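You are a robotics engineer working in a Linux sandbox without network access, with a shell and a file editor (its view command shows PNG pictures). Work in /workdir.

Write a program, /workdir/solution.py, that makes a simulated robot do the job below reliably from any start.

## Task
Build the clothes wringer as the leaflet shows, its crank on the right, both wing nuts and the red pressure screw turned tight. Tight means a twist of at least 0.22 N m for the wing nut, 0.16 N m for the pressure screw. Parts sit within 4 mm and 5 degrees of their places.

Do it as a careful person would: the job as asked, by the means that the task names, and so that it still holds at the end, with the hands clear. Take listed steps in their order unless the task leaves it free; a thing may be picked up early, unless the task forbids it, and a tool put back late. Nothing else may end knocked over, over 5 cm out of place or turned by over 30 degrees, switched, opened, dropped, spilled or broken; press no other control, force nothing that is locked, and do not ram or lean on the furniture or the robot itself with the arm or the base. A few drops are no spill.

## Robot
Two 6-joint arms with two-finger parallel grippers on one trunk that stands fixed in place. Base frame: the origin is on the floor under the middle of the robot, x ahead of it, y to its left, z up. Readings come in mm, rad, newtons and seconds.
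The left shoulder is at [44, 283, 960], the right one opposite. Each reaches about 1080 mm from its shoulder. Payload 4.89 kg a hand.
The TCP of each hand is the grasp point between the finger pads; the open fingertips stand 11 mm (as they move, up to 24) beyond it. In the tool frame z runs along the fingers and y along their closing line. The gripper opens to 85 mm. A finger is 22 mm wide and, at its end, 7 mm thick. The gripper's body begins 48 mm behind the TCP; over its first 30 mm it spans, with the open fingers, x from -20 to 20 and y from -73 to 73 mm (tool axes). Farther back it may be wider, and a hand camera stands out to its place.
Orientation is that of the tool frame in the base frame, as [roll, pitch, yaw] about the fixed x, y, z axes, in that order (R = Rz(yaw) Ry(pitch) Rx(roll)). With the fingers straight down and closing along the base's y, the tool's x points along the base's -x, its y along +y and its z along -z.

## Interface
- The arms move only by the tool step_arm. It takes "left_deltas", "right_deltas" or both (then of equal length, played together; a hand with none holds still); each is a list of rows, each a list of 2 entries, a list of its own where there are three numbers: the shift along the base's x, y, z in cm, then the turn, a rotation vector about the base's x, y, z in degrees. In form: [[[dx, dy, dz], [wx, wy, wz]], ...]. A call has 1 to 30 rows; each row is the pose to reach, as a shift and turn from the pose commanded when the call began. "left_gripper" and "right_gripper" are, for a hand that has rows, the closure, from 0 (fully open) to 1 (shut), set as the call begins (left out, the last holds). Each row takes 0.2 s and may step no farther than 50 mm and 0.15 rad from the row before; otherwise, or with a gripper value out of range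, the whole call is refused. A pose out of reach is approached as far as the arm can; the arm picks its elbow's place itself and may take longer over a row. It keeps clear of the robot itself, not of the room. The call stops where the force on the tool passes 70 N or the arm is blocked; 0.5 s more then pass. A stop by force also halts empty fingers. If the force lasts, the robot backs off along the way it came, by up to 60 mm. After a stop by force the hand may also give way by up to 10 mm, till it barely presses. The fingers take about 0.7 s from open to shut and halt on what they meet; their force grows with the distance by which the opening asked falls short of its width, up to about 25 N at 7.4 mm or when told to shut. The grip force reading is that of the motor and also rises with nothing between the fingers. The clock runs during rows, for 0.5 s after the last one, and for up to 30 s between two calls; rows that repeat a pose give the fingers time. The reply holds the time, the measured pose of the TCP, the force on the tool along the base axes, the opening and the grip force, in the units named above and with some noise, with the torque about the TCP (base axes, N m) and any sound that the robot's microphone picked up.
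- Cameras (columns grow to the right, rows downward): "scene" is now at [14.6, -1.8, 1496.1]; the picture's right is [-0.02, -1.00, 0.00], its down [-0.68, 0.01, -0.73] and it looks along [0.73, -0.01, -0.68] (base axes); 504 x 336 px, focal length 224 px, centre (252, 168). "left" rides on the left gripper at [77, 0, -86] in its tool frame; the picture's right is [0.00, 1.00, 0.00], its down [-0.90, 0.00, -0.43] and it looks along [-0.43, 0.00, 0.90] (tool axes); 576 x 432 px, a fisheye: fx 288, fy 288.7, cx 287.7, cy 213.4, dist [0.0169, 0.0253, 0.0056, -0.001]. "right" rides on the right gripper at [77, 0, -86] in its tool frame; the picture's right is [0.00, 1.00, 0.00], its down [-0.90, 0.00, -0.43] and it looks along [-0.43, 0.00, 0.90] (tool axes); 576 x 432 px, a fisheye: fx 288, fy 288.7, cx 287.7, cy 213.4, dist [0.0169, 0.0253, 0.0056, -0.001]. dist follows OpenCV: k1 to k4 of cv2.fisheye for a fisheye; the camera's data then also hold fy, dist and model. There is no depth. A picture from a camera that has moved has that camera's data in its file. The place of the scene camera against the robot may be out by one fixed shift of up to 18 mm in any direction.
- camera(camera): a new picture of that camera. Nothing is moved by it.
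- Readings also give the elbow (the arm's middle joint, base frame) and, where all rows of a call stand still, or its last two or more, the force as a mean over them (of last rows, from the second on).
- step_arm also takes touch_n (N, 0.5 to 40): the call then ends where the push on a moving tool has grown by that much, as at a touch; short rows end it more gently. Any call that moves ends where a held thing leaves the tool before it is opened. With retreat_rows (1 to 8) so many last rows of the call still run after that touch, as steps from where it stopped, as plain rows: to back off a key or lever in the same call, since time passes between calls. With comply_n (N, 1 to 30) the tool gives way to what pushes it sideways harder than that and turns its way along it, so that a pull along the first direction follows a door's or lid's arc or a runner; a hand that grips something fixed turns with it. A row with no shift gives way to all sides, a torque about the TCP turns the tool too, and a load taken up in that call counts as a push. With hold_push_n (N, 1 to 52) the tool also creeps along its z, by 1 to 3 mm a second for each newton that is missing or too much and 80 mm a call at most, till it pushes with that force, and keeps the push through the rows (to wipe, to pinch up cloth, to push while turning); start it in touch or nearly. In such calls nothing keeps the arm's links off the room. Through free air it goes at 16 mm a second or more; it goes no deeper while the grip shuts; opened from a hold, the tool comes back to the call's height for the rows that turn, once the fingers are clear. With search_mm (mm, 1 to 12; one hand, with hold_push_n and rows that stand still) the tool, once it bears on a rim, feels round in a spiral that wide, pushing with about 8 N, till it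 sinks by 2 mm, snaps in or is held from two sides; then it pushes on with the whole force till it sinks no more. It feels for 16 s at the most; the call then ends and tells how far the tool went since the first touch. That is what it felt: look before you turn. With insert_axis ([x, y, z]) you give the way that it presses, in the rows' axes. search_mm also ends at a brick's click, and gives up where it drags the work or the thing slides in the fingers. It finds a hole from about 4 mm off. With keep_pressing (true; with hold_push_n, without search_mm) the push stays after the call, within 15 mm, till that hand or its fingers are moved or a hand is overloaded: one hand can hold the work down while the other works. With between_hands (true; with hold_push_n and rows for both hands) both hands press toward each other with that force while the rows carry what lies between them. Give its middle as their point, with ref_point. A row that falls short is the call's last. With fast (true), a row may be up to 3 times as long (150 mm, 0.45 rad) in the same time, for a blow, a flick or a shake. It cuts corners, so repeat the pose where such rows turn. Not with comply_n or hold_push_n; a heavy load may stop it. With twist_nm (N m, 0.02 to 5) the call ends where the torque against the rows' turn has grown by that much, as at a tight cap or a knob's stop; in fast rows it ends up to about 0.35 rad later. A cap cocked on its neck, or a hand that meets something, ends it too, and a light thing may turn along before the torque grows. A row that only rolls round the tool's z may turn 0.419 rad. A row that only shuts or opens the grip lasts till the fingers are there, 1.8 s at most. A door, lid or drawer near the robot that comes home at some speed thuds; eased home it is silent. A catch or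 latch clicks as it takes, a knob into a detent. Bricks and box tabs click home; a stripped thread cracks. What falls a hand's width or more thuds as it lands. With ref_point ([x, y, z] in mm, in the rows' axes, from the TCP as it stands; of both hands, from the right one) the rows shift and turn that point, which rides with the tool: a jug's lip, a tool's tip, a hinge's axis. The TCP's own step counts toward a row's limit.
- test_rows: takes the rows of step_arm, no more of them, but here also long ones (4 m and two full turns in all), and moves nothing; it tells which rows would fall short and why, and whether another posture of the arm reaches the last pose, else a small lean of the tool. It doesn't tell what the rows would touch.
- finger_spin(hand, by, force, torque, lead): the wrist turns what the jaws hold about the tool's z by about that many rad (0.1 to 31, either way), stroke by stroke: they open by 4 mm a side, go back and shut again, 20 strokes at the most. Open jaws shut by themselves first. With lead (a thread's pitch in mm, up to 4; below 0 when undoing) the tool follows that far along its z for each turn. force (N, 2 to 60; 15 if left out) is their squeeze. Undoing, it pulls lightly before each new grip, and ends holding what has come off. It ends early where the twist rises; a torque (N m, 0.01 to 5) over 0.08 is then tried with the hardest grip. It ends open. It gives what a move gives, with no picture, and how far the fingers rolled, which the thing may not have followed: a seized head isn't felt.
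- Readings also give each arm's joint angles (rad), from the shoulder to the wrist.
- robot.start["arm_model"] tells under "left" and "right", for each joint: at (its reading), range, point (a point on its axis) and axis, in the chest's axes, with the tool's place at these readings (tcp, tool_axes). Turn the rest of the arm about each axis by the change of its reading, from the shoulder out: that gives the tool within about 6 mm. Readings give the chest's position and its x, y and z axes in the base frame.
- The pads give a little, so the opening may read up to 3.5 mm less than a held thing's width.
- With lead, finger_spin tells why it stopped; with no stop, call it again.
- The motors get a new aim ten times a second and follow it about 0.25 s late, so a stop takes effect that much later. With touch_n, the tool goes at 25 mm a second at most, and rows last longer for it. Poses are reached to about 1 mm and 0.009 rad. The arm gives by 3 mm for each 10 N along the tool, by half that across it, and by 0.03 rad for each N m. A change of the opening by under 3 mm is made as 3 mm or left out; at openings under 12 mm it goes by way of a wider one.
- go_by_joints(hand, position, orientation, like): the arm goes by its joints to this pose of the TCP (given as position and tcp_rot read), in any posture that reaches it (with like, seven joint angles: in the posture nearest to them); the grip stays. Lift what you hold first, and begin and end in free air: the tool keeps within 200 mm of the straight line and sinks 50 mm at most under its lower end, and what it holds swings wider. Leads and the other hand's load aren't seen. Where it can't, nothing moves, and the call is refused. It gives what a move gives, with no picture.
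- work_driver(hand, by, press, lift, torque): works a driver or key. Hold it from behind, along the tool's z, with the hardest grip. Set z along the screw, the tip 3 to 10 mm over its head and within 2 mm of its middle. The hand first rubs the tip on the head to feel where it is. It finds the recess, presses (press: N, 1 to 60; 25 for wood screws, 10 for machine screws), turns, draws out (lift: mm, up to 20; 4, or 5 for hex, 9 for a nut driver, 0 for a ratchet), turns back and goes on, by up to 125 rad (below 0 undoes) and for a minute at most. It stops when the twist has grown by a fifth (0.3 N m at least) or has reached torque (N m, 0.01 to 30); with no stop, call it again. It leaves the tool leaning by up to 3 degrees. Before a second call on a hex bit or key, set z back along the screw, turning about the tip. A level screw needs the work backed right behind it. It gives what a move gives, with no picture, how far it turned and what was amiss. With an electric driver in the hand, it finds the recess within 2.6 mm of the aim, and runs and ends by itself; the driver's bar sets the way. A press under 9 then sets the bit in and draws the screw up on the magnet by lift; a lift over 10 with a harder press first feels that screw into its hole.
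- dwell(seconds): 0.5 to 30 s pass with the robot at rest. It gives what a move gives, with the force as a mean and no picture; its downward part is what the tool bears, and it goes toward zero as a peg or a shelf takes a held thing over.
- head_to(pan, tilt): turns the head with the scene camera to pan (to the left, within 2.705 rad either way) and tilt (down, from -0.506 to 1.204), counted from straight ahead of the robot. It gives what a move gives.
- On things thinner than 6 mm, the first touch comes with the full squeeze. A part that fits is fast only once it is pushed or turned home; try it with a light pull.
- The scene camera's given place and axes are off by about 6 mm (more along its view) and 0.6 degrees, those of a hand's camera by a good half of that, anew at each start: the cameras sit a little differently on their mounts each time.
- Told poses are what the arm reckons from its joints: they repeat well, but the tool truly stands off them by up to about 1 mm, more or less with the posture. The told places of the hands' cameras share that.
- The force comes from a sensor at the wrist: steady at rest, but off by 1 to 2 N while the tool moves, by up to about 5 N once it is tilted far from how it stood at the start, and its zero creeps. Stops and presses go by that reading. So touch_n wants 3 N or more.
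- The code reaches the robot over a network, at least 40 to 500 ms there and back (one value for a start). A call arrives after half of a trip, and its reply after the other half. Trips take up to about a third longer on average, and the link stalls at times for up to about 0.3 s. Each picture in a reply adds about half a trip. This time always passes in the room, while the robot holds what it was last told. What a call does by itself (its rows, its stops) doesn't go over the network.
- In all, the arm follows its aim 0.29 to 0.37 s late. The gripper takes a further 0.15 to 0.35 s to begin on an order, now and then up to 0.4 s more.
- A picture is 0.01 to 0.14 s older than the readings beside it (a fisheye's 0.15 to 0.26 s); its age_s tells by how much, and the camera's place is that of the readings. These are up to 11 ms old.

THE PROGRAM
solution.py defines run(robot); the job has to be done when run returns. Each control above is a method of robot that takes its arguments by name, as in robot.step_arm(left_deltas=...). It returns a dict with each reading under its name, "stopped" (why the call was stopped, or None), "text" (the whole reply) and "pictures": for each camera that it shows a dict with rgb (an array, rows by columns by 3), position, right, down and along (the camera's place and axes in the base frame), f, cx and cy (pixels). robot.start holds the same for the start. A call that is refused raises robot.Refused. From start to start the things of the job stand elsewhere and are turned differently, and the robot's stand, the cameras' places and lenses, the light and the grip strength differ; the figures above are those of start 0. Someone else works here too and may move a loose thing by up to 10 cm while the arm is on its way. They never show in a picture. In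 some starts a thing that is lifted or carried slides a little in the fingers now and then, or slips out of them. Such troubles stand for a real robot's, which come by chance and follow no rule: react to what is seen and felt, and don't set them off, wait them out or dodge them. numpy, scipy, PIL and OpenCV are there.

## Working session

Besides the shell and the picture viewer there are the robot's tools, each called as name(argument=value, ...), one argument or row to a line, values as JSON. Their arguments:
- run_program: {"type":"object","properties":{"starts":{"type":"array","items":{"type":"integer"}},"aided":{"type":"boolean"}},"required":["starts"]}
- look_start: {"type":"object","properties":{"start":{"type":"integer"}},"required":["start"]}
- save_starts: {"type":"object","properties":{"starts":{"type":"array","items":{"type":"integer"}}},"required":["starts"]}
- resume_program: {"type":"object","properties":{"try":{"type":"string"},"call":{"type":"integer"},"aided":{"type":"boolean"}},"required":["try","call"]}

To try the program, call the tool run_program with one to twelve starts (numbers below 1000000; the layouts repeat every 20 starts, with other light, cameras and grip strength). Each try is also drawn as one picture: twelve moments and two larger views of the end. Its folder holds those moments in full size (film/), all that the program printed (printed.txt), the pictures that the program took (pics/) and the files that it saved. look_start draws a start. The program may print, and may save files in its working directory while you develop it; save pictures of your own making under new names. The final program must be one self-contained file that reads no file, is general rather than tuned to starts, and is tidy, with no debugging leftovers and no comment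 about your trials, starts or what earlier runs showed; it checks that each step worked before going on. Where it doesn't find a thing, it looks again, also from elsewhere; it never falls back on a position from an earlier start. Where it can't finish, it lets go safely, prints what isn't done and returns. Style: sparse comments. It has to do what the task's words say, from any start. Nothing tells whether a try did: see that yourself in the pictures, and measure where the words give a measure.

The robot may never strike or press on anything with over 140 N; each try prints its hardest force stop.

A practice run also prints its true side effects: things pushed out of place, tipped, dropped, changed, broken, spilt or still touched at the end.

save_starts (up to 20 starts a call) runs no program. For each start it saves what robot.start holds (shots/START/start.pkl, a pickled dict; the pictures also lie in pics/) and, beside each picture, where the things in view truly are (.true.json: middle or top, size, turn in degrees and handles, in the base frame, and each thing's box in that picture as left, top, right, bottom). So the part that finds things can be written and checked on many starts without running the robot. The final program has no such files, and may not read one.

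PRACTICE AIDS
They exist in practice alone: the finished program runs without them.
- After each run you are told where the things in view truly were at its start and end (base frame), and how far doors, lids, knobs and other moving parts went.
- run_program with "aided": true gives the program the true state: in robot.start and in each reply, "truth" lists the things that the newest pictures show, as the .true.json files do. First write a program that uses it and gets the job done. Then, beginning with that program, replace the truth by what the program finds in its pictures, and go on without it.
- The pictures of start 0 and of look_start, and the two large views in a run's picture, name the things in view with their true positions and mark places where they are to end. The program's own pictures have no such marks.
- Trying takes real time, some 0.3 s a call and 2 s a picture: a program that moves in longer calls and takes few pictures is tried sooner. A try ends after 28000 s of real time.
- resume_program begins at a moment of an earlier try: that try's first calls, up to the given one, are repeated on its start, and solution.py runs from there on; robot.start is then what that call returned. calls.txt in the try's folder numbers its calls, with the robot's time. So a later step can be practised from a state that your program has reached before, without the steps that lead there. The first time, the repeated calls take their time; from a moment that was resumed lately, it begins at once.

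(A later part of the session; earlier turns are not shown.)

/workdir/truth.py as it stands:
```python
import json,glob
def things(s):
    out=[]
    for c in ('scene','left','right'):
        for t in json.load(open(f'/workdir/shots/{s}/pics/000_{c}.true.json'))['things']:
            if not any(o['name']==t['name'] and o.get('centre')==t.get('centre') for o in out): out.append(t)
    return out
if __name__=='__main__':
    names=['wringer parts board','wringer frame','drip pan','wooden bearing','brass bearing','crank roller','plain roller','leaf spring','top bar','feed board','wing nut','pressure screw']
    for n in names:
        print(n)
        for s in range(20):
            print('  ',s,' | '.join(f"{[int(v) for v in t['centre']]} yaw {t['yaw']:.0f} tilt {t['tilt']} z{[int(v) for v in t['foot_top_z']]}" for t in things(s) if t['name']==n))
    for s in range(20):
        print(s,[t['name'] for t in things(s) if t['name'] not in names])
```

```bash
cd /workdir && cat src/e_search.py dev/main.py dev/x2.py mk.sh build.py dev/lg.sh
```

```text
# ---------------------------------------------------------------- finding things

# For each colour, the middle and the spread of its tints.
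TINTS = {"board": ((0.01, 0.01, -0.03), (0.035, 0.05, 0.2)), "shade": ((-0.05, -0.05, -0.55), (0.05, 0.08, 0.35)),
         "table": ((-0.39, -0.25, 0.4), (0.035, 0.035, 0.3)), "pale": ((-0.04, 0.04, 0.38), (0.04, 0.06, 0.17)),
         "walnut": ((0.14, -0.02, -0.7), (0.09, 0.12, 0.45)), "brass": ((0.03, 0.7, -0.45), (0.13, 0.28, 0.5)),
         "red": ((0.67, -0.25, -0.25), (0.15, 0.1, 0.4)), "steel": ((-0.22, -0.31, 0.1), (0.055, 0.07, 0.45)),
         "white": ((-0.22, -0.27, 0.68), (0.03, 0.04, 0.15)), "slate": ((-0.29, -0.36, -0.18), (0.04, 0.05, 0.22)),
         "navy": ((-0.31, -0.48, -0.75), (0.07, 0.1, 0.4)), "green": ((-0.68, -0.12, -0.4), (0.13, 0.06, 0.3))}
GREYS = ("steel", "white", "slate", "navy")


def colour_map(view, board, colour):
    """For each pixel, the chance that it shows this colour; None where the view shows too little of the board."""
    if view.likely is None:
        tints = view.tints(board)
        if tints is None:
            return None
        view.likely = {name: (1 + (((tints - np.float32(middle)) / np.float32(spread)) ** 2).sum(2) / 4) ** -3.5
                       / np.float32(np.prod(spread)) for name, (middle, spread) in TINTS.items()}
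    rivals = [name for name in TINTS if name == colour or name not in GREYS or colour != "steel"]
    return view.likely[colour] / (sum(view.likely[name] for name in rivals) + 0.3)


def match(kind, T, views, board, others, shifts=np.zeros((1, 3))):
    """How well the part's edges and outline agree with the pictures at T, for each of the shifts."""
    total, weight, back = np.zeros(len(shifts)), 1e-6, inv(T)
    for view in views:
        index, points, pixels, normals = view.edges_of(kind.shape, T, others)
        trust = len(index) / (len(index) + 12)
        some = slice(None, None, len(index) // 90 + 1)
        index, points, pixels, normals = index[some], points[some], pixels[some], normals[some]
        if len(index) < 8:
            continue
        moved = view.project(points + shifts[:, None])
        doubled = np.c_[normals[:, 0] ** 2 - normals[:, 1] ** 2, 2 * normals[:, 0] * normals[:, 1]]
        score = (sample(view.flow, moved) * doubled).sum(2) @ kind.shape.shares[index] / kind.shape.shares[index].sum()
        colour = None if board is None else colour_map(view, board, kind.colour)
        if colour is not None:
            aside = np.vstack([-2.5 * normals, 2.5 * normals])
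            ends, eye = place(back, view.eye + view.rays(np.tile(pixels, (2, 1)) + aside)), place(back, view.eye)
            inner, outer = kind.painted.blocks(eye, ends, True), ~kind.shape.blocks(eye, ends, True)
            contrast = inner / (inner.sum() + 2) - outer / (outer.sum() + 2)
            score += 0.5 * sample(colour, np.tile(moved, (1, 2, 1)) + aside) @ contrast
        nearness = trust / np.linalg.norm(points.mean(0) - view.eye)
        total, weight = total + nearness * trust * score, weight + nearness
    return total / weight


def leanings(kind, middle, board):
    """Level, and tipped over the edges of the board that are near."""
    x, y, _ = place(inv(board), middle)
    edges = [(x - BOARD_FRONT, -EX), (105 - x, EX), (390 - y, EY), (390 + y, -EY)]
    near = [board[:3, :3] @ out for inward, out in edges if -32 < inward < 8]
    return [np.eye(4)] + [turn(np.cross(EZ, out), degrees) for out in near for degrees in (12, 25)]


def resting(kind, R, middle, board):
    """The pose with this attitude that has its middle over the given point and lies on the board or the table."""
    T = pose(np.zeros(3), R[:3, :3])
    T[:3, 3] = middle - place(T, kind.painted.middle)
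    points = place(inv(board) @ T, kind.shape.points)
    on_board = (points[:, 0] > BOARD_FRONT) & (points[:, 0] < 105) & (np.abs(points[:, 1]) < 390)
    return shift(z=np.max(np.where(on_board, 0, -BOARD_THICKNESS) - points[:, 2])) @ T


def refine(kind, T, views, others=(), reaches=(5, 3, 2, 1.5), spread=(6, 6, 6, 0.12, 0.12, 0.2)):
    body = Body(kind.shape, T, spread)
    fit([body], [view.but() for view in views], others, reaches)
    return body


def footprint(shape, T, points):
    """Which of the points lie straight under or over the shape."""
    middle, back = place(T, shape.middle), inv(T)
    under = np.abs(points - middle)[:, :2].max(1) < np.linalg.norm(shape.half)
    under[under] = shape.blocks(place(back, middle + 1e4 * EZ), place(back, points[under]), True)
    return under


def mosaic(views, board, grid, colours):
    """How much of these colours the pictures show at the points of the grid; near and steep views count most."""
    total, weight = np.zeros(len(grid)), 0.02
    for view in views:
        if colour_map(view, board, colours[0]) is not None:
            sight, pixels = view.eye - grid, view.project(grid)
            w = (300 * sight[:, 2] / (sight * sight).sum(1)) ** 2 * sample(view.clear, pixels) * view.inside(pixels)
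            total, weight = total + w * sample(sum(colour_map(view, board, c) for c in colours), pixels), weight + w
    return np.float32(total / weight)


def seeds(kind, views, board, known, count):
    """The likeliest places and headings of a part, from the pictures laid over each other on the table."""
    step = 3
    xs, ys = np.arange(-320, 140, step), np.arange(-560, 560, step)
    grid = place(board, box(xs, ys, [0]))
    taken = np.any([footprint(shape, T, grid) for shape, T in known], 0).reshape(len(xs), -1)
    taken = cv2.dilate(np.float32(taken), np.ones((3, 3)))
    ground = mosaic(views, board, grid, ["board", "shade", "table", "pale"]).reshape(taken.shape)
    ground = np.maximum(ground, 0.8 * taken)
    reach = int(np.linalg.norm(kind.shape.half) / step) + 6
    cells = np.arange(-reach, reach + 1) * step
    mean = lambda image, kernel: cv2.filter2D(image, -1, kernel / kernel.sum(), borderType=cv2.BORDER_REPLICATE)
    scores, labels = [], []
    for rest in kind.rests[:1 if kind.long else 2]:
        lying = rest @ shift(*-kind.painted.middle)
        height = -place(lying, kind.shape.corners)[:, 2].min()
        evidence = mosaic(views, board, grid + height * EZ, [kind.colour]).reshape(taken.shape) * (1 - taken)
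        outline = np.float32(footprint(kind.painted, lying, box(cells, cells, [0]))).reshape(len(cells), -1)
        for degrees in range(0, 180, 3 if kind.long else 30):
            inner = cv2.warpAffine(outline, cv2.getRotationMatrix2D((reach, reach), degrees, 1), outline.shape)
            outer = cv2.dilate(inner, np.ones((9, 9))) - cv2.dilate(inner, np.ones((3, 3)))
            stands_out = mean(evidence, inner) - 0.8 * mean(evidence, outer)
            scores.append(stands_out * np.abs(mean(ground, outer)) ** (0.5 if kind.long else 2))
            labels.append((height, heading(board) + degrees))
    scores, best, found = np.array(scores), np.max(scores, 0), []
    for _ in range(count):
        i, j = np.unravel_index(best.argmax(), best.shape)
        height, yaw = labels[scores[:, i, j].argmax()]
        found.append((best[i, j], place(board, (xs[i], ys[j], height)), yaw))
        claim = (4 * kind.painted.half[0] / step, 20) if kind.long else (16, 16)
        cv2.ellipse(best, ((int(j), int(i)), claim, float(heading(board) - yaw + 90)), -1, -1)
    return found


def best_views(views, point, others, count):
    views = [view for view in views if view.open_to(point[None] + 12 * EZ, others)[0]]
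    return sorted(views, key=lambda view: np.sum((view.eye - point) ** 2) ** 1.5 / max(view.eye[2] - point[2], 1) ** 0.5)[:count]


def polish(kind, T, views, board, others):
    """Fits a part that lies near T; returns how well it then agrees with the pictures, and its pose."""
    body = refine(kind, T, views, others, (6, 3, 2) if kind.long else (3, 2))
    if kind.long:
        shifts = np.outer(np.arange(-24, 25, 1.5), body.T[:3, 0])
        best = shifts[match(kind, body.T, views, board, others, shifts).argmax()]
        body = refine(kind, shift(*best) @ body.T, views, others, (3, 2))
    solid = [(shape, at) for shape, at in others if shape is not FIXTURES]
    buried = clearance(carried(body.T, kind.shape.spheres * (1, 1, 1, 0)), solid, 0)[0] < -4
    shown, whole = (sum(len(view.edges_of(kind.shape, body.T, hiders)[0]) for view in views) for hiders in (others, ()))
    score = match(kind, body.T, views, board, others)[0] + body.support * body.count / (body.count + 30)
    return score * min(1, 1.5 * shown / max(whole, 1)) - buried, body.T


def examine(kind, spot, yaw, views, board, others):
    """Tries the attitudes that a part may have at a spot; returns the best one's score and pose."""
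    views, turns = best_views(views, spot, others, 5 if kind.long else 3), 180 * (3 - len(kind.twins))
    attitudes = []
    for k, rest in enumerate(kind.rests):
        odd = 0.06 * (k > 0)
        if kind.long:
            attitudes += [(odd + abs(roll) / 400, rz(yaw + half) @ rx(roll) @ rest) for half in range(0, turns, 180)
                          for roll in ((0,) if kind.colour == "white" else (0, -16, 16))]
        else:
            attitudes += [(odd, lean @ rz(degrees) @ rest) for lean in leanings(kind, spot, board)
                          for degrees in range(0, turns if abs(rest[2, 2]) > 0.99 else 360, 15)]
    across = np.linspace(-7.5, 7.5, 7)
    shifts, tried = box(across, across, (-2, 3, 8) if kind.long else (-6, -2, 2)), []
    for odd, R in attitudes:
        T = resting(kind, R, spot, board)
        scores = match(kind, T, views, board, others, shifts)
        tried.append((scores.max() - odd, odd, shift(*shifts[scores.argmax()]) @ T))
    tried.sort(key=lambda t: -t[0])
    fitted = [(odd, *polish(kind, T, views, board, others)) for _, odd, T in tried[:3 if kind.long else 8]]
    return max(fitted, key=lambda f: f[1] - 2 * f[0])[1:]


def identify(kinds, views, board, known):
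    """Finds parts of one colour anywhere on the table; returns a score and a pose for each."""
    spots = seeds(kinds[0], views, board, known, len(kinds) + (1 if kinds[0].long else 4))
    spots = [s for k, s in enumerate(spots) if k < len(kinds) or s[0] > 0.5 * spots[len(kinds) - 1][0]]
    others = known + [(FIXTURES, board)]
    found = {kind: [examine(kind, spot, yaw, views, board, others) for _, spot, yaw in spots] for kind in set(kinds)}

    def merit(order):
        middles = [place(found[kind][k][1], kind.painted.middle) for kind, k in zip(kinds, order)]
        twice = len(middles) > 1 and np.linalg.norm(middles[0] - middles[1]) < 15
        return sum(found[kind][k][0] + spots[k][0] for kind, k in zip(kinds, order)) - twice

    return [found[kind][k] for kind, k in zip(kinds, max(itertools.permutations(range(len(spots)), len(kinds)), key=merit))]


def find_frame(views):
    """Finds the frame by its two green posts; returns it as a fitted body."""
    step, up = 5, np.outer(np.arange(60, 175, 14), EZ)
    xs, ys = np.arange(500, 1150, step), np.arange(-480, 480, step)
    greens = [cv2.GaussianBlur(np.log((view.rgb[..., 1] + 6.0) / (view.rgb[..., 0] + 6.0)), (0, 0), 1.5) for view in views]
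    options = []
    for z in range(720, 790, 10):
        feet = box(xs, ys, [z])
        posts = sum(np.clip(sample(np.float32(green), view.project(feet[:, None] + up)), -0.3, 0.8).mean(1)
                    for view, green in zip(views, greens))
        posts = cv2.blur(np.float32(posts).reshape(len(xs), -1), (3, 5))
        posts -= cv2.blur(posts, (15, 15))
        for yaw in range(-40, 41, 2):
            i, j = np.round(place(rz(yaw), (0, POST_Y / step, 0))[:2]).astype(int)
            pairs = np.minimum(np.roll(posts, (i, j), (0, 1)), np.roll(posts, (-i, -j), (0, 1)))
            i, j = np.unravel_index(pairs.argmax(), pairs.shape)
            options.append((pairs.max(), shift(xs[i], ys[j], z) @ rz(yaw)))
    options.sort(key=lambda option: -option[0])
    across, bodies = np.linspace(-15, 15, 11), []
    for _, T in options[:6]:
        shifts = box(across, across, (-12, -6, 0, 6, 12))
        T = shift(*shifts[match(STAND, T, views, None, (), shifts).argmax()]) @ T
        bodies.append(Body(FRAME, T, (10, 10, 10, 0.002, 0.002, 0.1)))
        fit(bodies[-1:], [view.but(play=(3, 0.006)) for view in views], reaches=(8, 5, 3, 2))
    return max(bodies, key=lambda body: body.support)


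def calibrate(frame, views):
    """Finds the frame's pose and each camera's place on its mount, from pictures of the frame and the pads."""
    body = Body(FRAME, frame, (8, 8, 5, 0.002, 0.002, 0.03), views=views)
    mounts, across = {view.name: np.eye(4) for view in views}, np.linspace(-16, 16, 17)
    for view in views:
        shifts = box(across, across, [0]) @ view.T[:3, :3].T
        scores = match(STAND, frame, [view], None, (), shifts) - 0.002 * np.linalg.norm(shifts, axis=1)
        view.T = shift(*-shifts[scores.argmax()]) @ view.T
    for play, reaches in (((5, 0.004), (4, 3)), ((1, 0.002), (4, 3)), ((0.4, 0.001), (6, 4, 3)), ((0.4, 0.001), (2, 1.5))):
        pads = []
        for view in views:
            view.play = play
            if play[0] < 1:
                bare = view.but(T=view.rest, blockers=[], play=(1e-3, 1e-6))
                pads.append(Body(pads_shape(view.width), view.tool, [0.15] * 3 + [1e-3] * 3, views=[bare]))
        found = fit([body] + pads, views + [pad.views[0] for pad in pads], reaches=reaches, mounts=True)
        mounts = {name: mounts[name] @ found[name] for name in mounts}
        for view in views:
            view.rest = view.rest @ found[view.name]
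    return body, mounts


import pickle,time,traceback,base64
STATE=None
STOP_AT=99
LOG=[];SHOTS=[];CALLS=[0,0.0]
def fmt(x):
    if isinstance(x,(float,np.floating)): return '%.2f'%x
    if isinstance(x,np.ndarray) and x.shape==(6,): x=x*[1,1,1,57.3,57.3,57.3]
    if isinstance(x,(np.ndarray,tuple,list)): return '('+' '.join('%.1f'%v if isinstance(v,(float,np.floating)) else str(v) for v in x)+')'
    return str(x)
SHAPES={id(k.shape):k.name for k in LEAFLET+[STAND]}
def note(*a,views=(),bodies=()):
    line='%d %.0fs '%tuple(CALLS)+' '.join(map(fmt,a))
    if views:
        line+=' #%d'%len(SHOTS)
        SHOTS.append(dict(views=[{k:(cv2.imencode('.jpg',x,[1,93])[1] if k=='rgb' else [(None,T) for _,T in x] if k=='blockers' else x) for k,x in vars(v).items() if k not in('tensor','flow','clear','likely')} for v in views],bodies=[(SHAPES[id(b.shape)],b.T) for b in bodies]))
    LOG.append(line)
    open('log.txt','w').write('\n'.join(LOG)+'\n')
def snapshot(job,k):
    return dict(k=k,call=CALLS[0],frame=job.frame,board=job.board,mounts=[a.mount for a in job.arms],parts=[(p.kind.name,p.T,p.seated) for p in job.parts])
class Counted:
    def __init__(s,robot): s.r=robot; s.start=robot.start; s.Refused=robot.Refused
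    def __getattr__(s,name):
        def call(**k):
            CALLS[0]+=1; r=getattr(s.r,name)(**k); CALLS[1]=float(r.get('time',CALLS[1])); s.last=r
            if r.get('stopped') and 'as much as' not in r['stopped'] or 'sound' in r['text'].lower() or 'heard' in r['text'].lower(): note('  reply',name,r.get('stopped'),[l for l in r['text'].split('\n') if 'sound' in l.lower() or 'heard' in l.lower()])
            return r
        return call
def run(robot):
    job=Fitter(Counted(robot)); states=[]; steps=[(kind,seat) for kind in LEAFLET for seat in kind.seats]; k=0
    try:
        if STATE:
            S=pickle.loads(base64.b64decode(STATE)); KN={x.name:x for x in LEAFLET}; job.frame,job.board,k=S['frame'],S['board'],S['k']; CALLS[0]=S['call']
            for a,m in zip(job.arms,S['mounts']): a.mount=m
            for name,T,seated in S['parts']:
                p=Part(KN[name]); p.T,p.seated=T,seated; job.parts.append(p)
        else: job.survey()
        while True:
            states.append(snapshot(job,k))
            if k>=min(len(steps),STOP_AT): break
            note('=== step',k,steps[k][0].name); job.mount(*steps[k]); k+=1
        if 'experiment' in globals(): experiment(job)
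    except Exception as e:
        note('FAILED',traceback.format_exc()[-700:] if not isinstance(e,Setback) else str(e)); print(LOG[-1][-300:])
    print('reached step',k,'time',CALLS[1],'setbacks',sum('setback' in l for l in LOG))
    pickle.dump(states,open('states.pkl','wb')); pickle.dump(SHOTS,open('shots.pkl','wb'))
def run(robot):
    c=Cell(Counted(robot)); a=min(c.arms,key=lambda a:a.width); T0=a.T
    def at(p,n=3):
        T=shift(*p)@T0; c.line(a,T,10); c.follow(a,[T]*n); return a.force-F0
    c.follow(a,[T0]*4); F0=a.force.copy(); print(a.name,fmt(F0))
    out=[]
    for z in (-6,-9,-12,-16,-22,-30):
        out.append('%d%s'%(z,fmt(at((0,0,z)))))
    print(*out)
    for ax,nm in ((EX,'x'),(EY,'y')):
        out=[]
        for d in (-0.5,-1,-1.5,-2,-2.5,-3,0,0.5,1,1.5):
            if nm=='y': d=d*0.7+0.4
            f=at(d*ax-30*EZ+(nm=='y')*-1.2*EX,2); out.append('%.1f:%.1f'%((a.T-T0)[:3,3]@ax,f@ax))
        print(nm,*out)
    for x,opt in ((0,dict(touch_n=8)),(0,dict(touch_n=8,comply_n=1)),(1,dict(touch_n=8,comply_n=1.5)),(-1.2,dict(touch_n=4))):
        at((0,0,0)); at((x,0,0)); s=c.line(a,shift(x,0,-115)@T0,10,**opt); print(x,opt,s,fmt(difference(a.T,T0)),fmt(a.force-F0),'%.0f'%CALLS[1])
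        c.line(a,shift(z=(T0-a.T)[2,3])@a.T,15)
    print(c.robot.last['text'][:100]); print(*LOG,sep='\n')
python3 /workdir/build.py "$@"
# usage: build.py [stop_at] [run:step] [experiment.py]  -> solution.py (development build)
import sys,glob,pickle,base64,os,numpy as np
src=''.join(open(f).read() for f in sorted(glob.glob('/workdir/src/*.py'))); open('/workdir/tmp/k.py','w').write(src+'\ndef note(*a,**k): pass\n')
m=open('/workdir/dev/main.py').read()
for a in sys.argv[1:]:
    if a.isdigit(): m=m.replace('STOP_AT=99','STOP_AT='+a)
    elif a.endswith('.py'): m+='\n'+open(a).read()
    else:
        r,k=a.split(':'); S=[s for s in pickle.load(open(f'/workdir/runs/{r}/states.pkl','rb')) if s['k']==int(k)][0]
        m=m.replace('STATE=None','STATE=%r'%base64.b64encode(pickle.dumps(S,4))); print('resume',r,'call',S['call'])
open('/workdir/solution.py','w').write(src+m)
#!/bin/bash
# lg.sh run [pattern]: short log
grep -E "${2:-===|setback|reply|FAILED|anew|stock|descend|confirm}" /workdir/runs/$1/log.txt | sed -E 's/^([0-9]+) [0-9]+s /\1 /; s/the commanded pose is now the measured one//; s/step_arm stopped in //; s/-0\.0/0/g; s/ 0\.0/ 0/g' | cut -c1-${3:-110}
```

```bash
cd /workdir && ls runs runs/014_start9 runs/014_start9/film; tail -5 runs/014_start9/calls.txt; cat tmp/p1.py tmp/p2.py dev/fake.py dev/sv.py; python3 truth.py | head -80
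```

```text
runs:
002_start1
003_start0
004_start9
005_start9
006_start15
007_start15
007_start2
007_start9
008_start15
009_start9
010_start11
010_start8
011_start0
011_start1
011_start10
011_start11
011_start2
011_start3
011_start4
011_start5
011_start6
011_start7
011_start8
011_start9
012_start12
012_start13
012_start14
012_start15
012_start16
012_start17
012_start18
012_start19
013_start9
014_start15
014_start5
014_start9
015_start9

runs/014_start9:
calls.txt
film
film.png
log.txt
pics
printed.txt
shots.pkl
solution.py
states.pkl

runs/014_start9/film:
00_0s.png
01_33s.png
02_105s.png
03_139s.png
04_179s.png
05_253s.png
06_328s.png
07_462s.png
08_574s.png
09_715s.png
10_989s.png
11_1054s.png
595 1050.2 s step_arm
596 1051.5 s step_arm
597 1053.4 s step_arm
598 1053.5 s camera
599 1053.6 s camera
import sys,time; sys.path[:0]=['/workdir/dev','/workdir/tmp']
from ds import *; import fake,k as K
KN={k.name:k for k in LEAFLET}
def cell_of(n):
    c=Cell(fake.Fake(n,K)); F=pickle.load(open(f'/workdir/tmp/cal{n}.pkl','rb'))[0]; c.frame=F; c.board=F@shift(z=-1.2)
    for nm,T in pickle.load(open(f'/workdir/tmp/found{n}.pkl','rb')):
        p=Part(KN[nm]); p.T=T; c.parts.append(p)
    return c
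def desc(s): return '%s%.0f'%(s.arm.name[0],slope(s.tool[:3,2],-EZ))
if __name__=='__main__':
  only=[a for a in sys.argv[1:] if not a.isdigit()]
  for n in [int(a) for a in sys.argv[1:] if a.isdigit()]:
    c=cell_of(n); line=[]
    for kind in LEAFLET:
        ps=sorted([p for p in c.parts if p.kind is kind],key=lambda p:-p.middle[1])
        for p,seat in zip(ps,kind.seats):
            if not only or kind.name[:2] in only:
                t=time.time(); how,pl=Planner(c,p,c.frame@seat).plan(); t=time.time()-t
                line.append(kind.name[:2]+(':%s%.1f %s>%s'%(how[0].upper(),pl.cost,desc(pl.first),desc(pl.then) if how!='hand' else desc(pl.then[0])+desc(pl.then[1])) if pl else ':NONE')+(' %ds'%t if t>4 else ''))
            p.T=c.frame@seat
    print(n,' | '.join(line),flush=True)
import sys,time,collections; sys.path[:0]=['/workdir/dev','/workdir/tmp']
from p1 import *
NM={id(v):k for k,v in vars(K).items() if isinstance(v,Shape)}; NM.update({id(k.shape):k.name[:5] for k in LEAFLET})
def blame(s):
    if s.cost<np.inf: return 'ok'
    for tag,Ts,w in (('at',[s.tool],s.grasp.width),('way',strung(s.tool,s.way),s.grasp.width),('open',[s.tool],s.grasp.width+6)):
        qs=s.arm.linkage.along(Ts)
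        if qs is None: return tag+':ik'
        S=s.arm.linkage.spheres(qs,hand_spheres(round(w))); d=[clearance(S,[o]).min() for o in s.obstacles]
        if min(d)<0.9: return tag+':'+NM.get(id(s.obstacles[np.argmin(d)][0]),'arm')
    return 'back'
def setup(n,key,idx=0):
    c=cell_of(n)
    for kind in LEAFLET:
        ps=sorted([p for p in c.parts if p.kind is kind],key=lambda p:-p.middle[1])
        for i,(p,seat) in enumerate(zip(ps,kind.seats)):
            if kind.name[:2]==key and i==idx: return c,p,seat
            p.T=c.frame@seat
if __name__=='__main__':
  for a in sys.argv[1:]:
    n,key,idx=(a.split(',')+['0'])[:3]; c,p,seat=setup(int(n),key,int(idx)); P=Planner(c,p,c.frame@seat); print(a,mm(inv(c.frame)@p.T).round(0))
    for nm,tab in (('start',P.starts),('end',P.ends)):
        for arm in c.arms:
            S=[s for (w,_),ss in tab.items() if w is arm for s in ss]; S=S[::len(S)//500+1]; B=[blame(s) for s in S]
            ok=sorted([s for s,b in zip(S,B) if b=='ok'],key=lambda s:s.cost+s.grasp.cost)
            print(' ',nm,arm.name,len(S),dict(collections.Counter(B).most_common(5)),B.count('ok'),['%.0f%s:%.1f'%(slope(s.tool[:3,2],-EZ),'^v'[int(s.tool[2,0]<0)],s.cost+s.grasp.cost) for s in ok[:4]])
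import pickle,sys,json,numpy as np
from scipy.spatial.transform import Rotation
sys.path[:0]=['/workdir']
import truth
class Fake:
    """kinematic stand-in for the robot: moves exactly, returns the start pictures"""
    class Refused(Exception): pass
    def __init__(s,n,K):
        s.start=pickle.load(open(f'/workdir/shots/{n}/start.pkl','rb')); s.r=dict(s.start); s.K=K; s.truth=truth.things(n); s.t=0
        s.L={h:K.Linkage(k,np.array([60,420*k,960.])) for h,k in (('left',1),('right',-1))}
    def step_arm(s,**a):
        K=s.K; s.r=r=dict(s.r); r['stopped']=None; r['text']=''
        for h in ('left','right'):
            if h+'_deltas' in a:
                T0=K.pose(r[h+'_position'],Rotation.from_euler('xyz',r[h+'_tcp_rot']).as_matrix()); P=T0
                for d,w in a[h+'_deltas']:
                    T=K.nudged(T0,np.r_[np.array(d)*10,np.radians(w)]); mm,dg=K.apart(T,P); assert mm<=50 and np.radians(dg)<=0.15,(mm,dg); P=T
                    q=s.L[h].joints(T,0.2); assert q is not None,T
                r[h+'_position']=T[:3,3]; r[h+'_tcp_rot']=Rotation.from_matrix(T[:3,:3]).as_euler('xyz'); r[h+'_joint angles']=np.insert(q,2,0)
                if h+'_gripper' in a: r[h+'_gripper_width']=85.3*(1-a[h+'_gripper'])
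                s.t+=0.2*len(a[h+'_deltas'])+0.8
        return r
    def camera(s,camera):
        r=dict(s.r); p=dict(s.start['pictures'][camera]); K=s.K
        T=lambda r:K.pose(r[camera+'_position'],Rotation.from_euler('xyz',r[camera+'_tcp_rot']).as_matrix())
        D=T(r)@K.inv(T(s.start)); p['position']=K.place(D,p['position'])
        for k in ('right','down','along'): p[k]=D[:3,:3]@p[k]
        r['pictures']={camera:p}; r['truth']=s.truth; s.t+=0.3
        return r
# sv.py run shot[:c] ...  overlay of logged fits (":c" crops round the part)
import sys; sys.path[:0]=['/workdir/dev']
from ds import *; import dv,tool
KN={k.name:k for k in LEAFLET+[STAND]}
def shots(run):
    S=pickle.load(open(f'/workdir/runs/{run}/shots.pkl','rb'))
    for s in S:
        vs=[]
        for d in s['views']:
            v=View.__new__(View); vars(v).update(d); v.rgb=cv2.imdecode(d['rgb'],1); v.likely=None
            v.blockers=[(hand_shape(round(v.width) if k==0 else 85),T) for k,(_,T) in enumerate(d['blockers'])]; vs.append(v)
        s['views']=vs; s['bodies']=[(KN[n].shape,T) for n,T in s['bodies']]
    return S
def full(v,items,sc=1.0):
    im=tool.gam(cv2.resize(v.rgb[...,::-1],None,fx=sc,fy=sc,interpolation=cv2.INTER_CUBIC))
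    for sh,T in items:
        for p in v.edges_of(sh,T,[o for o in items if o[1] is not T])[2]: cv2.circle(im,tuple(np.round(((p+.5)*sc-.5)*16).astype(int)),10,(255,0,255),-1,cv2.LINE_AA,4)
    return im
if __name__=='__main__':
    S=shots(sys.argv[1]); ims=[]
    for a in sys.argv[2:]:
        k,*o=a.split(':'); s=S[int(k)]
        for v in s['views']: ims.append(dv.overlay(v,s['bodies'],300,pad=30,dots='n' not in o[0]) if o else full(v,s['bodies'],0.9))
    cv2.imwrite('/workdir/tmp/a.png',tool.grid(ims,3 if max(i.shape[1] for i in ims)>400 else 5))
wringer parts board
   0 [767, -9, 764] yaw -90 tilt 0 z[740, 789]
   1 
   2 
   3 
   4 
   5 
   6 [781, -11, 764] yaw -89 tilt 0 z[740, 789]
   7 [871, 114, 764] yaw -91 tilt 0 z[740, 789]
   8 
   9 [729, 12, 764] yaw -90 tilt 0 z[740, 789]
   10 [877, 104, 764] yaw -89 tilt 0 z[740, 789]
   11 [875, 40, 764] yaw -90 tilt 0 z[740, 789]
   12 
   13 
   14 [782, -46, 764] yaw -89 tilt 0 z[740, 789]
   15 [725, 40, 764] yaw -90 tilt 0 z[740, 789]
   16 
   17 
   18 
   19 
wringer frame
   0 [827, -9, 855] yaw -90 tilt 0 z[749, 961]
   1 [932, 14, 855] yaw -89 tilt 0 z[749, 961]
   2 [785, 92, 855] yaw -91 tilt 0 z[749, 961]
   3 [835, 40, 855] yaw -90 tilt 0 z[749, 961]
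   4 [947, -58, 855] yaw -90 tilt 0 z[749, 961]
   5 [985, -140, 855] yaw -91 tilt 0 z[749, 961]
   6 [841, -11, 855] yaw -89 tilt 0 z[749, 961]
   7 [931, 113, 855] yaw -91 tilt 0 z[749, 961]
   8 [948, 54, 855] yaw -90 tilt 0 z[749, 961]
   9 [789, 12, 855] yaw -90 tilt 0 z[749, 961]
   10 [937, 105, 855] yaw -89 tilt 0 z[749, 961]
   11 [935, 40, 855] yaw -90 tilt 0 z[749, 961]
   12 [835, 90, 855] yaw -90 tilt 0 z[749, 961]
   13 [889, 6, 855] yaw -90 tilt 0 z[749, 961]
   14 [842, -45, 855] yaw -89 tilt 0 z[749, 961]
   15 [785, 40, 855] yaw -90 tilt 0 z[749, 961]
   16 [831, 11, 855] yaw -90 tilt 0 z[749, 961]
   17 [839, -72, 855] yaw -90 tilt 0 z[749, 961]
   18 [841, 43, 855] yaw -90 tilt 0 z[749, 961]
   19 [935, -10, 855] yaw -90 tilt 0 z[749, 961]
drip pan
   0 [759, 398, 753] yaw 0 tilt 11 z[740, 767]
   1 [756, 376, 756] yaw -175 tilt 0 z[749, 764]
   2 [706, 445, 756] yaw -1 tilt 0 z[749, 764]
   3 [783, 425, 756] yaw -19 tilt 0 z[749, 764]
   4 [861, 294, 756] yaw 0 tilt 0 z[749, 764]
   5 [890, 215, 756] yaw -5 tilt 0 z[749, 764]
   6 [753, 373, 756] yaw -20 tilt 0 z[749, 764]
   7 [833, 491, 756] yaw 169 tilt 0 z[749, 764]
   8 [927, 426, 756] yaw 24 tilt 0 z[749, 764]
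   9 [785, 361, 756] yaw 5 tilt 0 z[749, 764]
   10 [847, 456, 756] yaw 1 tilt 0 z[749, 764]
   11 [816, 403, 756] yaw 173 tilt 0 z[749, 764]
   12 [750, 442, 756] yaw 0 tilt 0 z[749, 764]
   13 [828, 389, 756] yaw -15 tilt 0 z[749, 764]
   14 [735, 307, 756] yaw 7 tilt 0 z[749, 764]
   15 [728, 393, 756] yaw 179 tilt 0 z[749, 764]
   16 [782, 365, 756] yaw -178 tilt 0 z[749, 764]
   17 [755, 280, 756] yaw 0 tilt 0 z[749, 764]
   18 [712, 432, 756] yaw 19 tilt 0 z[749, 764]
   19 [934, 384, 756] yaw 17 tilt 9 z[740, 772]
wooden bearing
   0 [870, 250, 760] yaw -57 tilt 0 z[749, 771] | [723, 9, 760] yaw 97 tilt 0 z[749, 771]
   1 [810, 151, 760] yaw 9 tilt 0 z[749, 771] | [832, 27, 760] yaw 168 tilt 0 z[749, 771]
   2 [547, 230, 755] yaw -145 tilt 25 z[740, 771] | [603, 174, 760] yaw -96 tilt 0 z[749, 771]
   3 [591, 211, 751] yaw -110 tilt 0 z[740, 762] | [711, -26, 760] yaw 72 tilt 0 z[749, 771]
   4 [789, 40, 760] yaw -159 tilt 0 z[749, 771] | [786, -119, 760] yaw 52 tilt 0 z[749, 771]
   5 [847, -52, 760] yaw 106 tilt 0 z[749, 771] | [848, -240, 760] yaw -161 tilt 0 z[749, 771]
   6 [664, 75, 760] yaw -133 tilt 0 z[749, 771] | [700, 20, 760] yaw 10 tilt 0 z[749, 771]
   7 [707, -35, 760] yaw -128 tilt 0 z[749, 771] | [719, 203, 760] yaw 152 tilt 0 z[749, 771]
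   8 [760, 173, 760] yaw -44 tilt 0 z[749, 771] | [841, 151, 760] yaw -19 tilt 0 z[749, 771]
   9 [659, -41, 760] yaw -142 tilt 0 z[749, 771] | [596, 132, 760] yaw -30 tilt 0 z[749, 771]
   10 [738, 241, 760] yaw 38 tilt 0 z[749, 771] | [782, 80, 760] yaw 61 tilt 0 z[749, 771]
   11 [814, -47, 760] yaw -39 tilt 0 z[749, 771] | [717, 140, 760] yaw 137 tilt 0 z[749, 771]
   12 [590, 71, 751] yaw -94 tilt 0 z[740, 762] | [603, 145, 758] yaw 121 tilt 26 z[740, 775]
   13 [729, 122, 760] yaw -9 tilt 0 z[749, 771] | [771, 25, 760] yaw -130 tilt 0 z[749, 771]
   14 [606, -40, 756] yaw -180 tilt 29 z[740, 772] | [620, 60, 760] yaw -94 tilt 0 z[749, 771]
   15 [570, 159, 760] yaw -81 tilt 0 z[749, 771] | [543, 34, 751] yaw 64 tilt 0 z[740, 762]
```

```bash
cd /workdir && python3 truth.py | grep -A21 -E "^(wing nut|pressure screw|feed board)" ; ls start0/pics pics; cat runs/014_start9/printed.txt | head -30
```

```text
feed board
   0 [801, -359, 766] yaw -4 tilt 0 z[756, 777]
   1 [846, -337, 766] yaw 1 tilt 0 z[756, 777]
   2 [672, -300, 761] yaw 13 tilt 9 z[740, 783]
   3 [704, -330, 766] yaw -158 tilt 0 z[756, 777]
   4 [926, -440, 764] yaw 168 tilt 19 z[740, 787]
   5 [891, -508, 766] yaw 172 tilt 0 z[756, 777]
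   6 [755, -362, 766] yaw 1 tilt 0 z[756, 777]
   7 [836, -236, 766] yaw -1 tilt 0 z[756, 777]
   8 [885, -304, 766] yaw -168 tilt 0 z[756, 777]
   9 [643, -325, 766] yaw 4 tilt 0 z[756, 777]
   10 [821, -299, 761] yaw -22 tilt 14 z[740, 783]
   11 [861, -329, 766] yaw 166 tilt 0 z[756, 777]
   12 [776, -306, 761] yaw 150 tilt 5 z[740, 781]
   13 [802, -384, 760] yaw 3 tilt 21 z[740, 780]
   14 [796, -453, 756] yaw 179 tilt 12 z[740, 772]
   15 [687, -377, 750] yaw 180 tilt 0 z[740, 761]
   16 [675, -319, 766] yaw 2 tilt 0 z[756, 777]
   17 [748, -422, 766] yaw 0 tilt 0 z[756, 777]
   18 [675, -359, 759] yaw 147 tilt 3 z[743, 775]
   19 [930, -346, 766] yaw 4 tilt 3 z[748, 783]
wing nut
   0 [658, 53, 755] yaw -17 tilt 115 z[744, 766] | [640, -62, 755] yaw 125 tilt 115 z[744, 766]
   1 [722, 92, 755] yaw 112 tilt 115 z[744, 766] | [783, -37, 755] yaw 84 tilt 115 z[744, 766]
   2 [623, 117, 755] yaw 66 tilt 115 z[744, 766] | [545, 64, 747] yaw 35 tilt 89 z[734, 760]
   3 [730, 84, 755] yaw -122 tilt 115 z[744, 766] | [674, 40, 755] yaw -80 tilt 115 z[744, 766]
   4 [714, -12, 748] yaw 164 tilt 85 z[734, 762] | [711, -80, 748] yaw -24 tilt 90 z[735, 761]
   5 [804, -175, 759] yaw -1 tilt 0 z[749, 770]
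   6 [610, 4, 748] yaw 132 tilt 82 z[733, 764] | [734, -66, 755] yaw -105 tilt 115 z[744, 766]
   7 [801, 134, 755] yaw -75 tilt 115 z[744, 766] | [700, 86, 750] yaw -103 tilt 158 z[738, 763]
   8 [768, 74, 759] yaw 0 tilt 0 z[749, 770] | [820, 24, 755] yaw -4 tilt 115 z[744, 766]
   9 [571, 39, 755] yaw -101 tilt 118 z[742, 768] | [577, -59, 755] yaw -11 tilt 115 z[744, 766]
   10 [690, 115, 747] yaw 49 tilt 90 z[740, 755] | [697, 20, 746] yaw -128 tilt 115 z[735, 757]
   11 [721, 65, 755] yaw 93 tilt 115 z[744, 766] | [750, -34, 755] yaw 166 tilt 115 z[744, 766]
   12 [670, 135, 755] yaw -107 tilt 115 z[744, 766] | [647, 79, 755] yaw 35 tilt 115 z[744, 766]
   13 [703, 57, 755] yaw 114 tilt 115 z[744, 766] | [698, -58, 755] yaw -23 tilt 115 z[744, 766]
   14 [604, 12, 747] yaw -73 tilt 90 z[735, 760] | [676, -26, 756] yaw -117 tilt 90 z[744, 769]
   15 [631, 60, 755] yaw -30 tilt 115 z[744, 766] | [605, 0, 759] yaw 0 tilt 0 z[749, 770]
   16 [593, 41, 747] yaw -155 tilt 90 z[735, 760] | [702, -7, 755] yaw 77 tilt 115 z[744, 766]
   17 [721, -12, 755] yaw 26 tilt 115 z[744, 766] | [708, -73, 755] yaw 174 tilt 115 z[744, 766]
   18 [720, 51, 755] yaw -90 tilt 115 z[744, 766] | [669, -28, 755] yaw -75 tilt 115 z[744, 766]
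   19 [755, 43, 755] yaw -96 tilt 115 z[744, 766] | [737, -65, 755] yaw 38 tilt 115 z[744, 766]
pressure screw
   0 [691, -148, 758] yaw -145 tilt 90 z[749, 767]
   1 [728, -140, 758] yaw 18 tilt 90 z[749, 767]
   2 [669, 36, 758] yaw 63 tilt 90 z[749, 767]
   3 [624, -110, 758] yaw 13 tilt 90 z[749, 767]
   4 [695, -166, 749] yaw 60 tilt 81 z[731, 767]
   5 [749, -213, 753] yaw -1 tilt 90 z[737, 768]
   6 [670, -165, 758] yaw -20 tilt 90 z[749, 767]
   7 [752, 54, 758] yaw 86 tilt 90 z[749, 767]
   8 [737, -41, 758] yaw 158 tilt 90 z[749, 767]
   9 [609, -98, 780] yaw 0 tilt 0 z[754, 807]
   10 [872, -53, 758] yaw -177 tilt 90 z[749, 767]
   11 [698, -111, 758] yaw 84 tilt 90 z[749, 767]
   12 [697, -58, 758] yaw -5 tilt 90 z[749, 767]
   13 [763, -135, 758] yaw -166 tilt 90 z[749, 767]
   14 [604, -139, 750] yaw 161 tilt 81 z[731, 769]
   15 [569, -57, 758] yaw 169 tilt 90 z[749, 767]
   16 [592, -102, 750] yaw 18 tilt 79 z[729, 770]
   17 [653, -215, 758] yaw -84 tilt 90 z[749, 767]
   18 [720, -69, 758] yaw -69 tilt 90 z[749, 767]
   19 [722, -144, 758] yaw -139 tilt 90 z[749, 767]
0 ['red mailer left inner wall']
pics:

start0/pics:
000_left.json
000_left.png
000_right.json
000_right.png
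000_scene.json
000_scene.png
reached step 9 time 1053.4 setbacks 5
```

View /workdir/runs/014_start9/film.png

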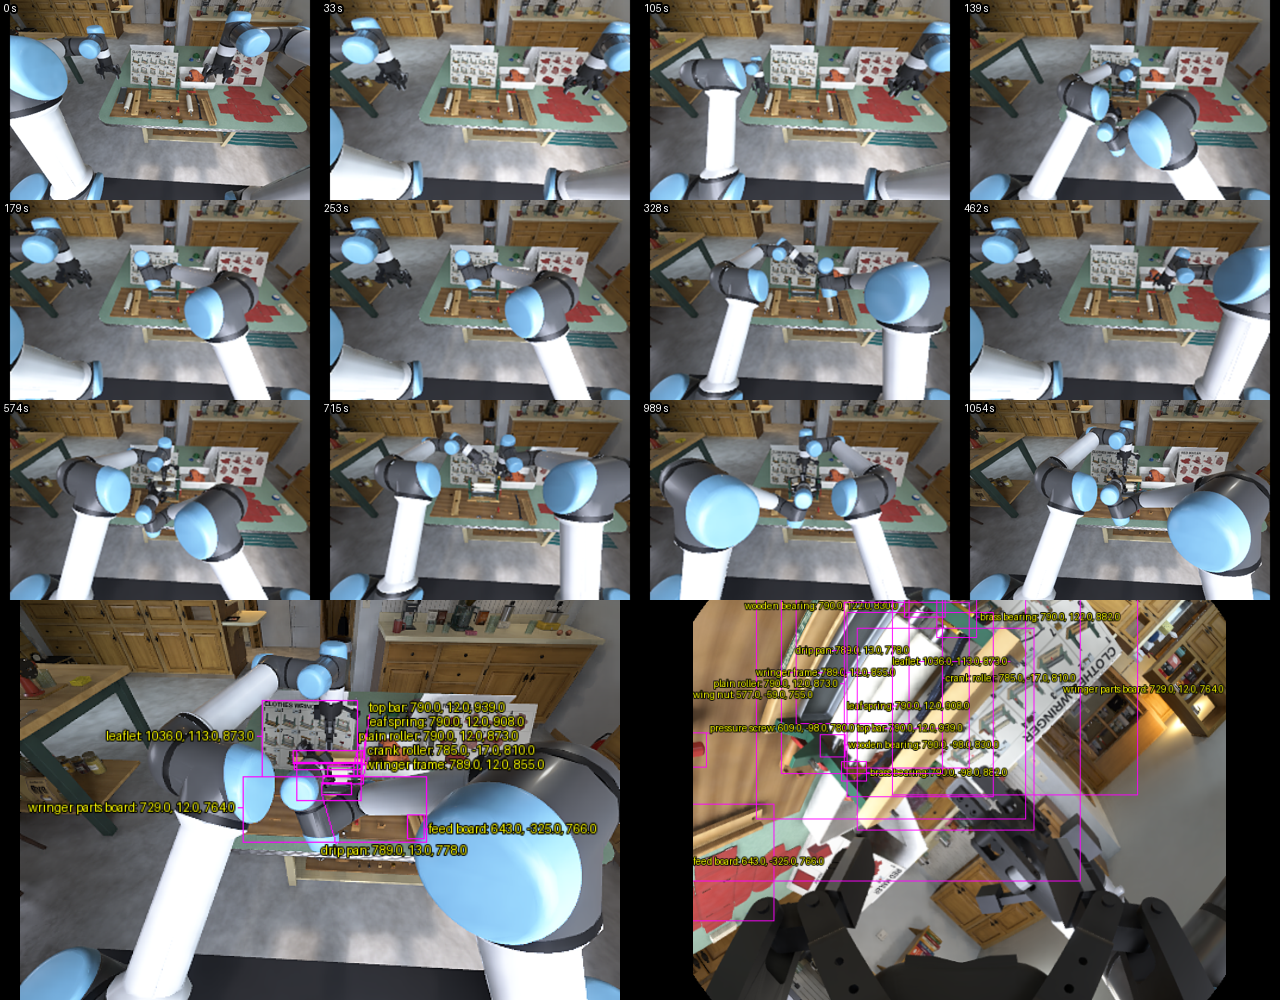

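```bash
cd /workdir && export OMP_NUM_THREADS=1 OPENBLAS_NUM_THREADS=1 && ./mk.sh && python3 tmp/p2.py 12,wi,0 12,wi,1 18,wi,0 18,wi,1 19,wi,0 2,wi,1 4,wi,0 7,pr 5,pr 14,pr 2>&1 | cut -c1-210
```

```text
12,wi,0 [-157.   43.    8.   75. -102.  -65.]
  start left 196 {'at:BOARD': 87, 'at:FIXTURES': 50, 'at:top b': 40, 'at:TABLE': 19} 0 []
  start right 340 {'at:BOARD': 154, 'at:FIXTURES': 104, 'at:TABLE': 82} 0 []
  end left 478 {'ok': 459, 'at:FIXTURES': 8, 'at:top b': 6, 'at:BOARD': 4, 'at:wing ': 1} 459 ['105v:0.8', '0^:1.0', '0^:1.0', '90v:1.0']
  end right 439 {'ok': 362, 'at:top b': 62, 'at:FIXTURES': 15} 362 ['90v:0.5', '90v:0.5', '105v:1.0', '75v:1.2']
12,wi,1 [-194.   -4.    8.  111.   36.   23.]
  start left 370 {'at:BOARD': 277, 'at:TABLE': 62, 'ok': 26, 'at:FIXTURES': 3, 'at:FRAME': 2} 26 ['26^:3.4', '26v:3.5', '26^:3.8', '19v:3.8']
  start right 428 {'at:BOARD': 303, 'at:TABLE': 68, 'at:FIXTURES': 31, 'ok': 26} 26 ['26^:3.4', '26v:3.4', '26^:3.8', '26v:3.8']
  end left 457 {'ok': 387, 'at:top b': 41, 'at:FRAME': 14, 'at:FIXTURES': 9, 'at:wing ': 4} 387 ['90v:0.5', '15v:1.2', '75v:1.2', '75v:1.2']
  end right 464 {'ok': 425, 'at:feed ': 17, 'at:FIXTURES': 14, 'at:top b': 8} 425 ['90v:0.5', '90v:0.8', '90v:1.0', '75v:1.2']
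18,wi,0 [-113.    8.    8.   87.  -88.  -55.]
  start left 330 {'at:BOARD': 154, 'at:TABLE': 70, 'at:top b': 60, 'at:crank': 20, 'ok': 15} 15 ['25v:3.4', '25^:3.8', '25v:3.8', '25v:3.9']
  start right 328 {'at:BOARD': 154, 'at:TABLE': 108, 'at:top b': 20, 'at:crank': 20, 'ok': 15} 15 ['25v:3.4', '25^:3.5', '25v:3.8', '25v:3.9']
  end left 486 {'ok': 466, 'at:BOARD': 12, 'at:FIXTURES': 5, 'at:top b': 3} 466 ['0^:1.0', '0^:1.0', '0^:1.0', '90v:1.0']
  end right 433 {'ok': 361, 'at:top b': 34, 'at:FIXTURES': 17, 'at:FRAME': 9, 'at:BOARD': 9} 361 ['90v:0.5', '90v:1.0', '75v:1.2', '75v:1.3']
18,wi,1 [-163.  -68.    6.   92.  -70.  -50.]
  start left 390 {'at:FIXTURES': 267, 'at:TABLE': 53, 'at:top b': 40, 'at:BOARD': 30} 0 []
  start right 178 {'at:FIXTURES': 138, 'at:BOARD': 19, 'at:top b': 16, 'at:TABLE': 5} 0 []
  end left 484 {'ok': 403, 'at:top b': 57, 'at:FRAME': 14, 'at:FIXTURES': 9, 'at:wing ': 1} 403 ['90v:1.0', '90v:1.0', '75v:1.2', '75v:1.2']
  end right 498 {'ok': 457, 'at:FIXTURES': 22, 'at:top b': 12, 'at:feed ': 4, 'at:FRAME': 3} 457 ['90v:0.5', '75v:1.2', '15v:1.2', '15^:1.2']
19,wi,0 [-172.   51.    7.   81.  -92.  -60.]
  start left 277 {'at:BOARD': 243, 'at:TABLE': 26, 'ok': 8} 8 ['23v:5.6', '22^:5.7', '38v:5.8', '23v:5.8']
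  start right 292 {'at:BOARD': 250, 'at:TABLE': 36, 'ok': 6} 6 ['23v:5.6', '23^:5.6', '38v:5.8', '38^:5.8']
  end left 454 {'ok': 429, 'at:FIXTURES': 16, 'at:BOARD': 9} 429 ['90v:0.5', '90v:0.5', '75v:1.2', '90v:1.3']
  end right 455 {'ok': 410, 'at:FIXTURES': 31, 'at:top b': 14} 410 ['90v:0.5', '90v:0.5', '90v:0.7', '90v:0.7']
2,wi,1 [-247.  -23.   -4.   91.   15.   40.]
  start left 372 {'at:TABLE': 298, 'at:FIXTURES': 60, 'at:FRAME': 6, 'at:crank': 4, 'at:plain': 4} 0 []
  start right 294 {'at:TABLE': 244, 'at:FIXTURES': 34, 'at:BOARD': 16} 0 []
  end left 472 {'ok': 416, 'at:top b': 33, 'at:FIXTURES': 10, 'at:FRAME': 7, 'at:woode': 3} 416 ['90v:0.5', '75v:1.2', '15v:1.2', '15^:1.3']
  end right 470 {'ok': 440, 'at:FIXTURES': 14, 'at:FRAME': 7, 'at:feed ': 5, 'at:top b': 4} 440 ['90v:0.5', '90v:1.0', '0^:1.1', '0^:1.1']
4,wi,0 [-235.   37.   -4.   -5.  105.  115.]
  start left 426 {'at:TABLE': 366, 'at:BOARD': 40, 'at:press': 20} 0 []
  start right 360 {'at:TABLE': 340, 'at:press': 20} 0 []
  end left 479 {'ok': 442, 'at:FIXTURES': 25, 'at:BOARD': 12} 442 ['90v:0.5', '90v:0.5', '90v:1.0', '90v:1.0']
  end right 416 {'ok': 379, 'at:FIXTURES': 25, 'at:top b': 11, 'open:top b': 1} 379 ['90v:0.5', '90v:0.5', '90v:1.0', '90v:1.0']
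7,pr [-207.  -61.    6.   73.   68.   69.]
  start left 158 {'at:FIXTURES': 91, 'at:TABLE': 59, 'at:BOARD': 8} 0 []
  start right 162 {'at:FIXTURES': 97, 'at:TABLE': 61, 'at:BOARD': 4} 0 []
  end left 442 {'ok': 353, 'at:top b': 41, 'at:wing ': 35, 'at:FIXTURES': 7, 'at:BOARD': 6} 353 ['90v:0.0', '90v:0.0', '90v:0.0', '75v:0.2']
  end right 346 {'ok': 271, 'at:top b': 42, 'at:wing ': 19, 'at:FIXTURES': 14} 271 ['90v:0.0', '90v:0.0', '90v:0.0', '75v:0.2']
5,pr [-234.  -53.   -2.   86.  -13.   14.]
  start left 108 {'at:TABLE': 108} 0 []
  start right 215 {'at:TABLE': 206, 'at:BOARD': 9} 0 []
  end left 106 {'ok': 100, 'at:wing ': 6} 100 ['75v:0.6', '75v:0.6', '75v:1.0', '75v:1.0']
  end right 460 {'ok': 384, 'at:top b': 37, 'at:FIXTURES': 30, 'at:wing ': 9} 384 ['90v:0.0', '90v:0.0', '90v:0.0', '75v:0.2']
14,pr [-248. -115.   -7.   -2.  101.  115.]
  start left 188 {'at:TABLE': 184, 'at:FRAME': 4} 0 []
  start right 218 {'at:TABLE': 203, 'at:BOARD': 7, 'at:FIXTURES': 4, 'at:crank': 2, 'at:plain': 2} 0 []
  end left 407 {'ok': 329, 'at:top b': 40, 'at:wing ': 25, 'at:FIXTURES': 9, 'at:BOARD': 4} 329 ['90v:0.0', '90v:0.0', '75v:0.2', '60v:0.4']
  end right 455 {'ok': 369, 'at:top b': 60, 'at:wing ': 15, 'at:FIXTURES': 10, 'open:top b': 1} 369 ['90v:0.0', '75v:0.2', '15v:0.2', '15^:0.2']
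```

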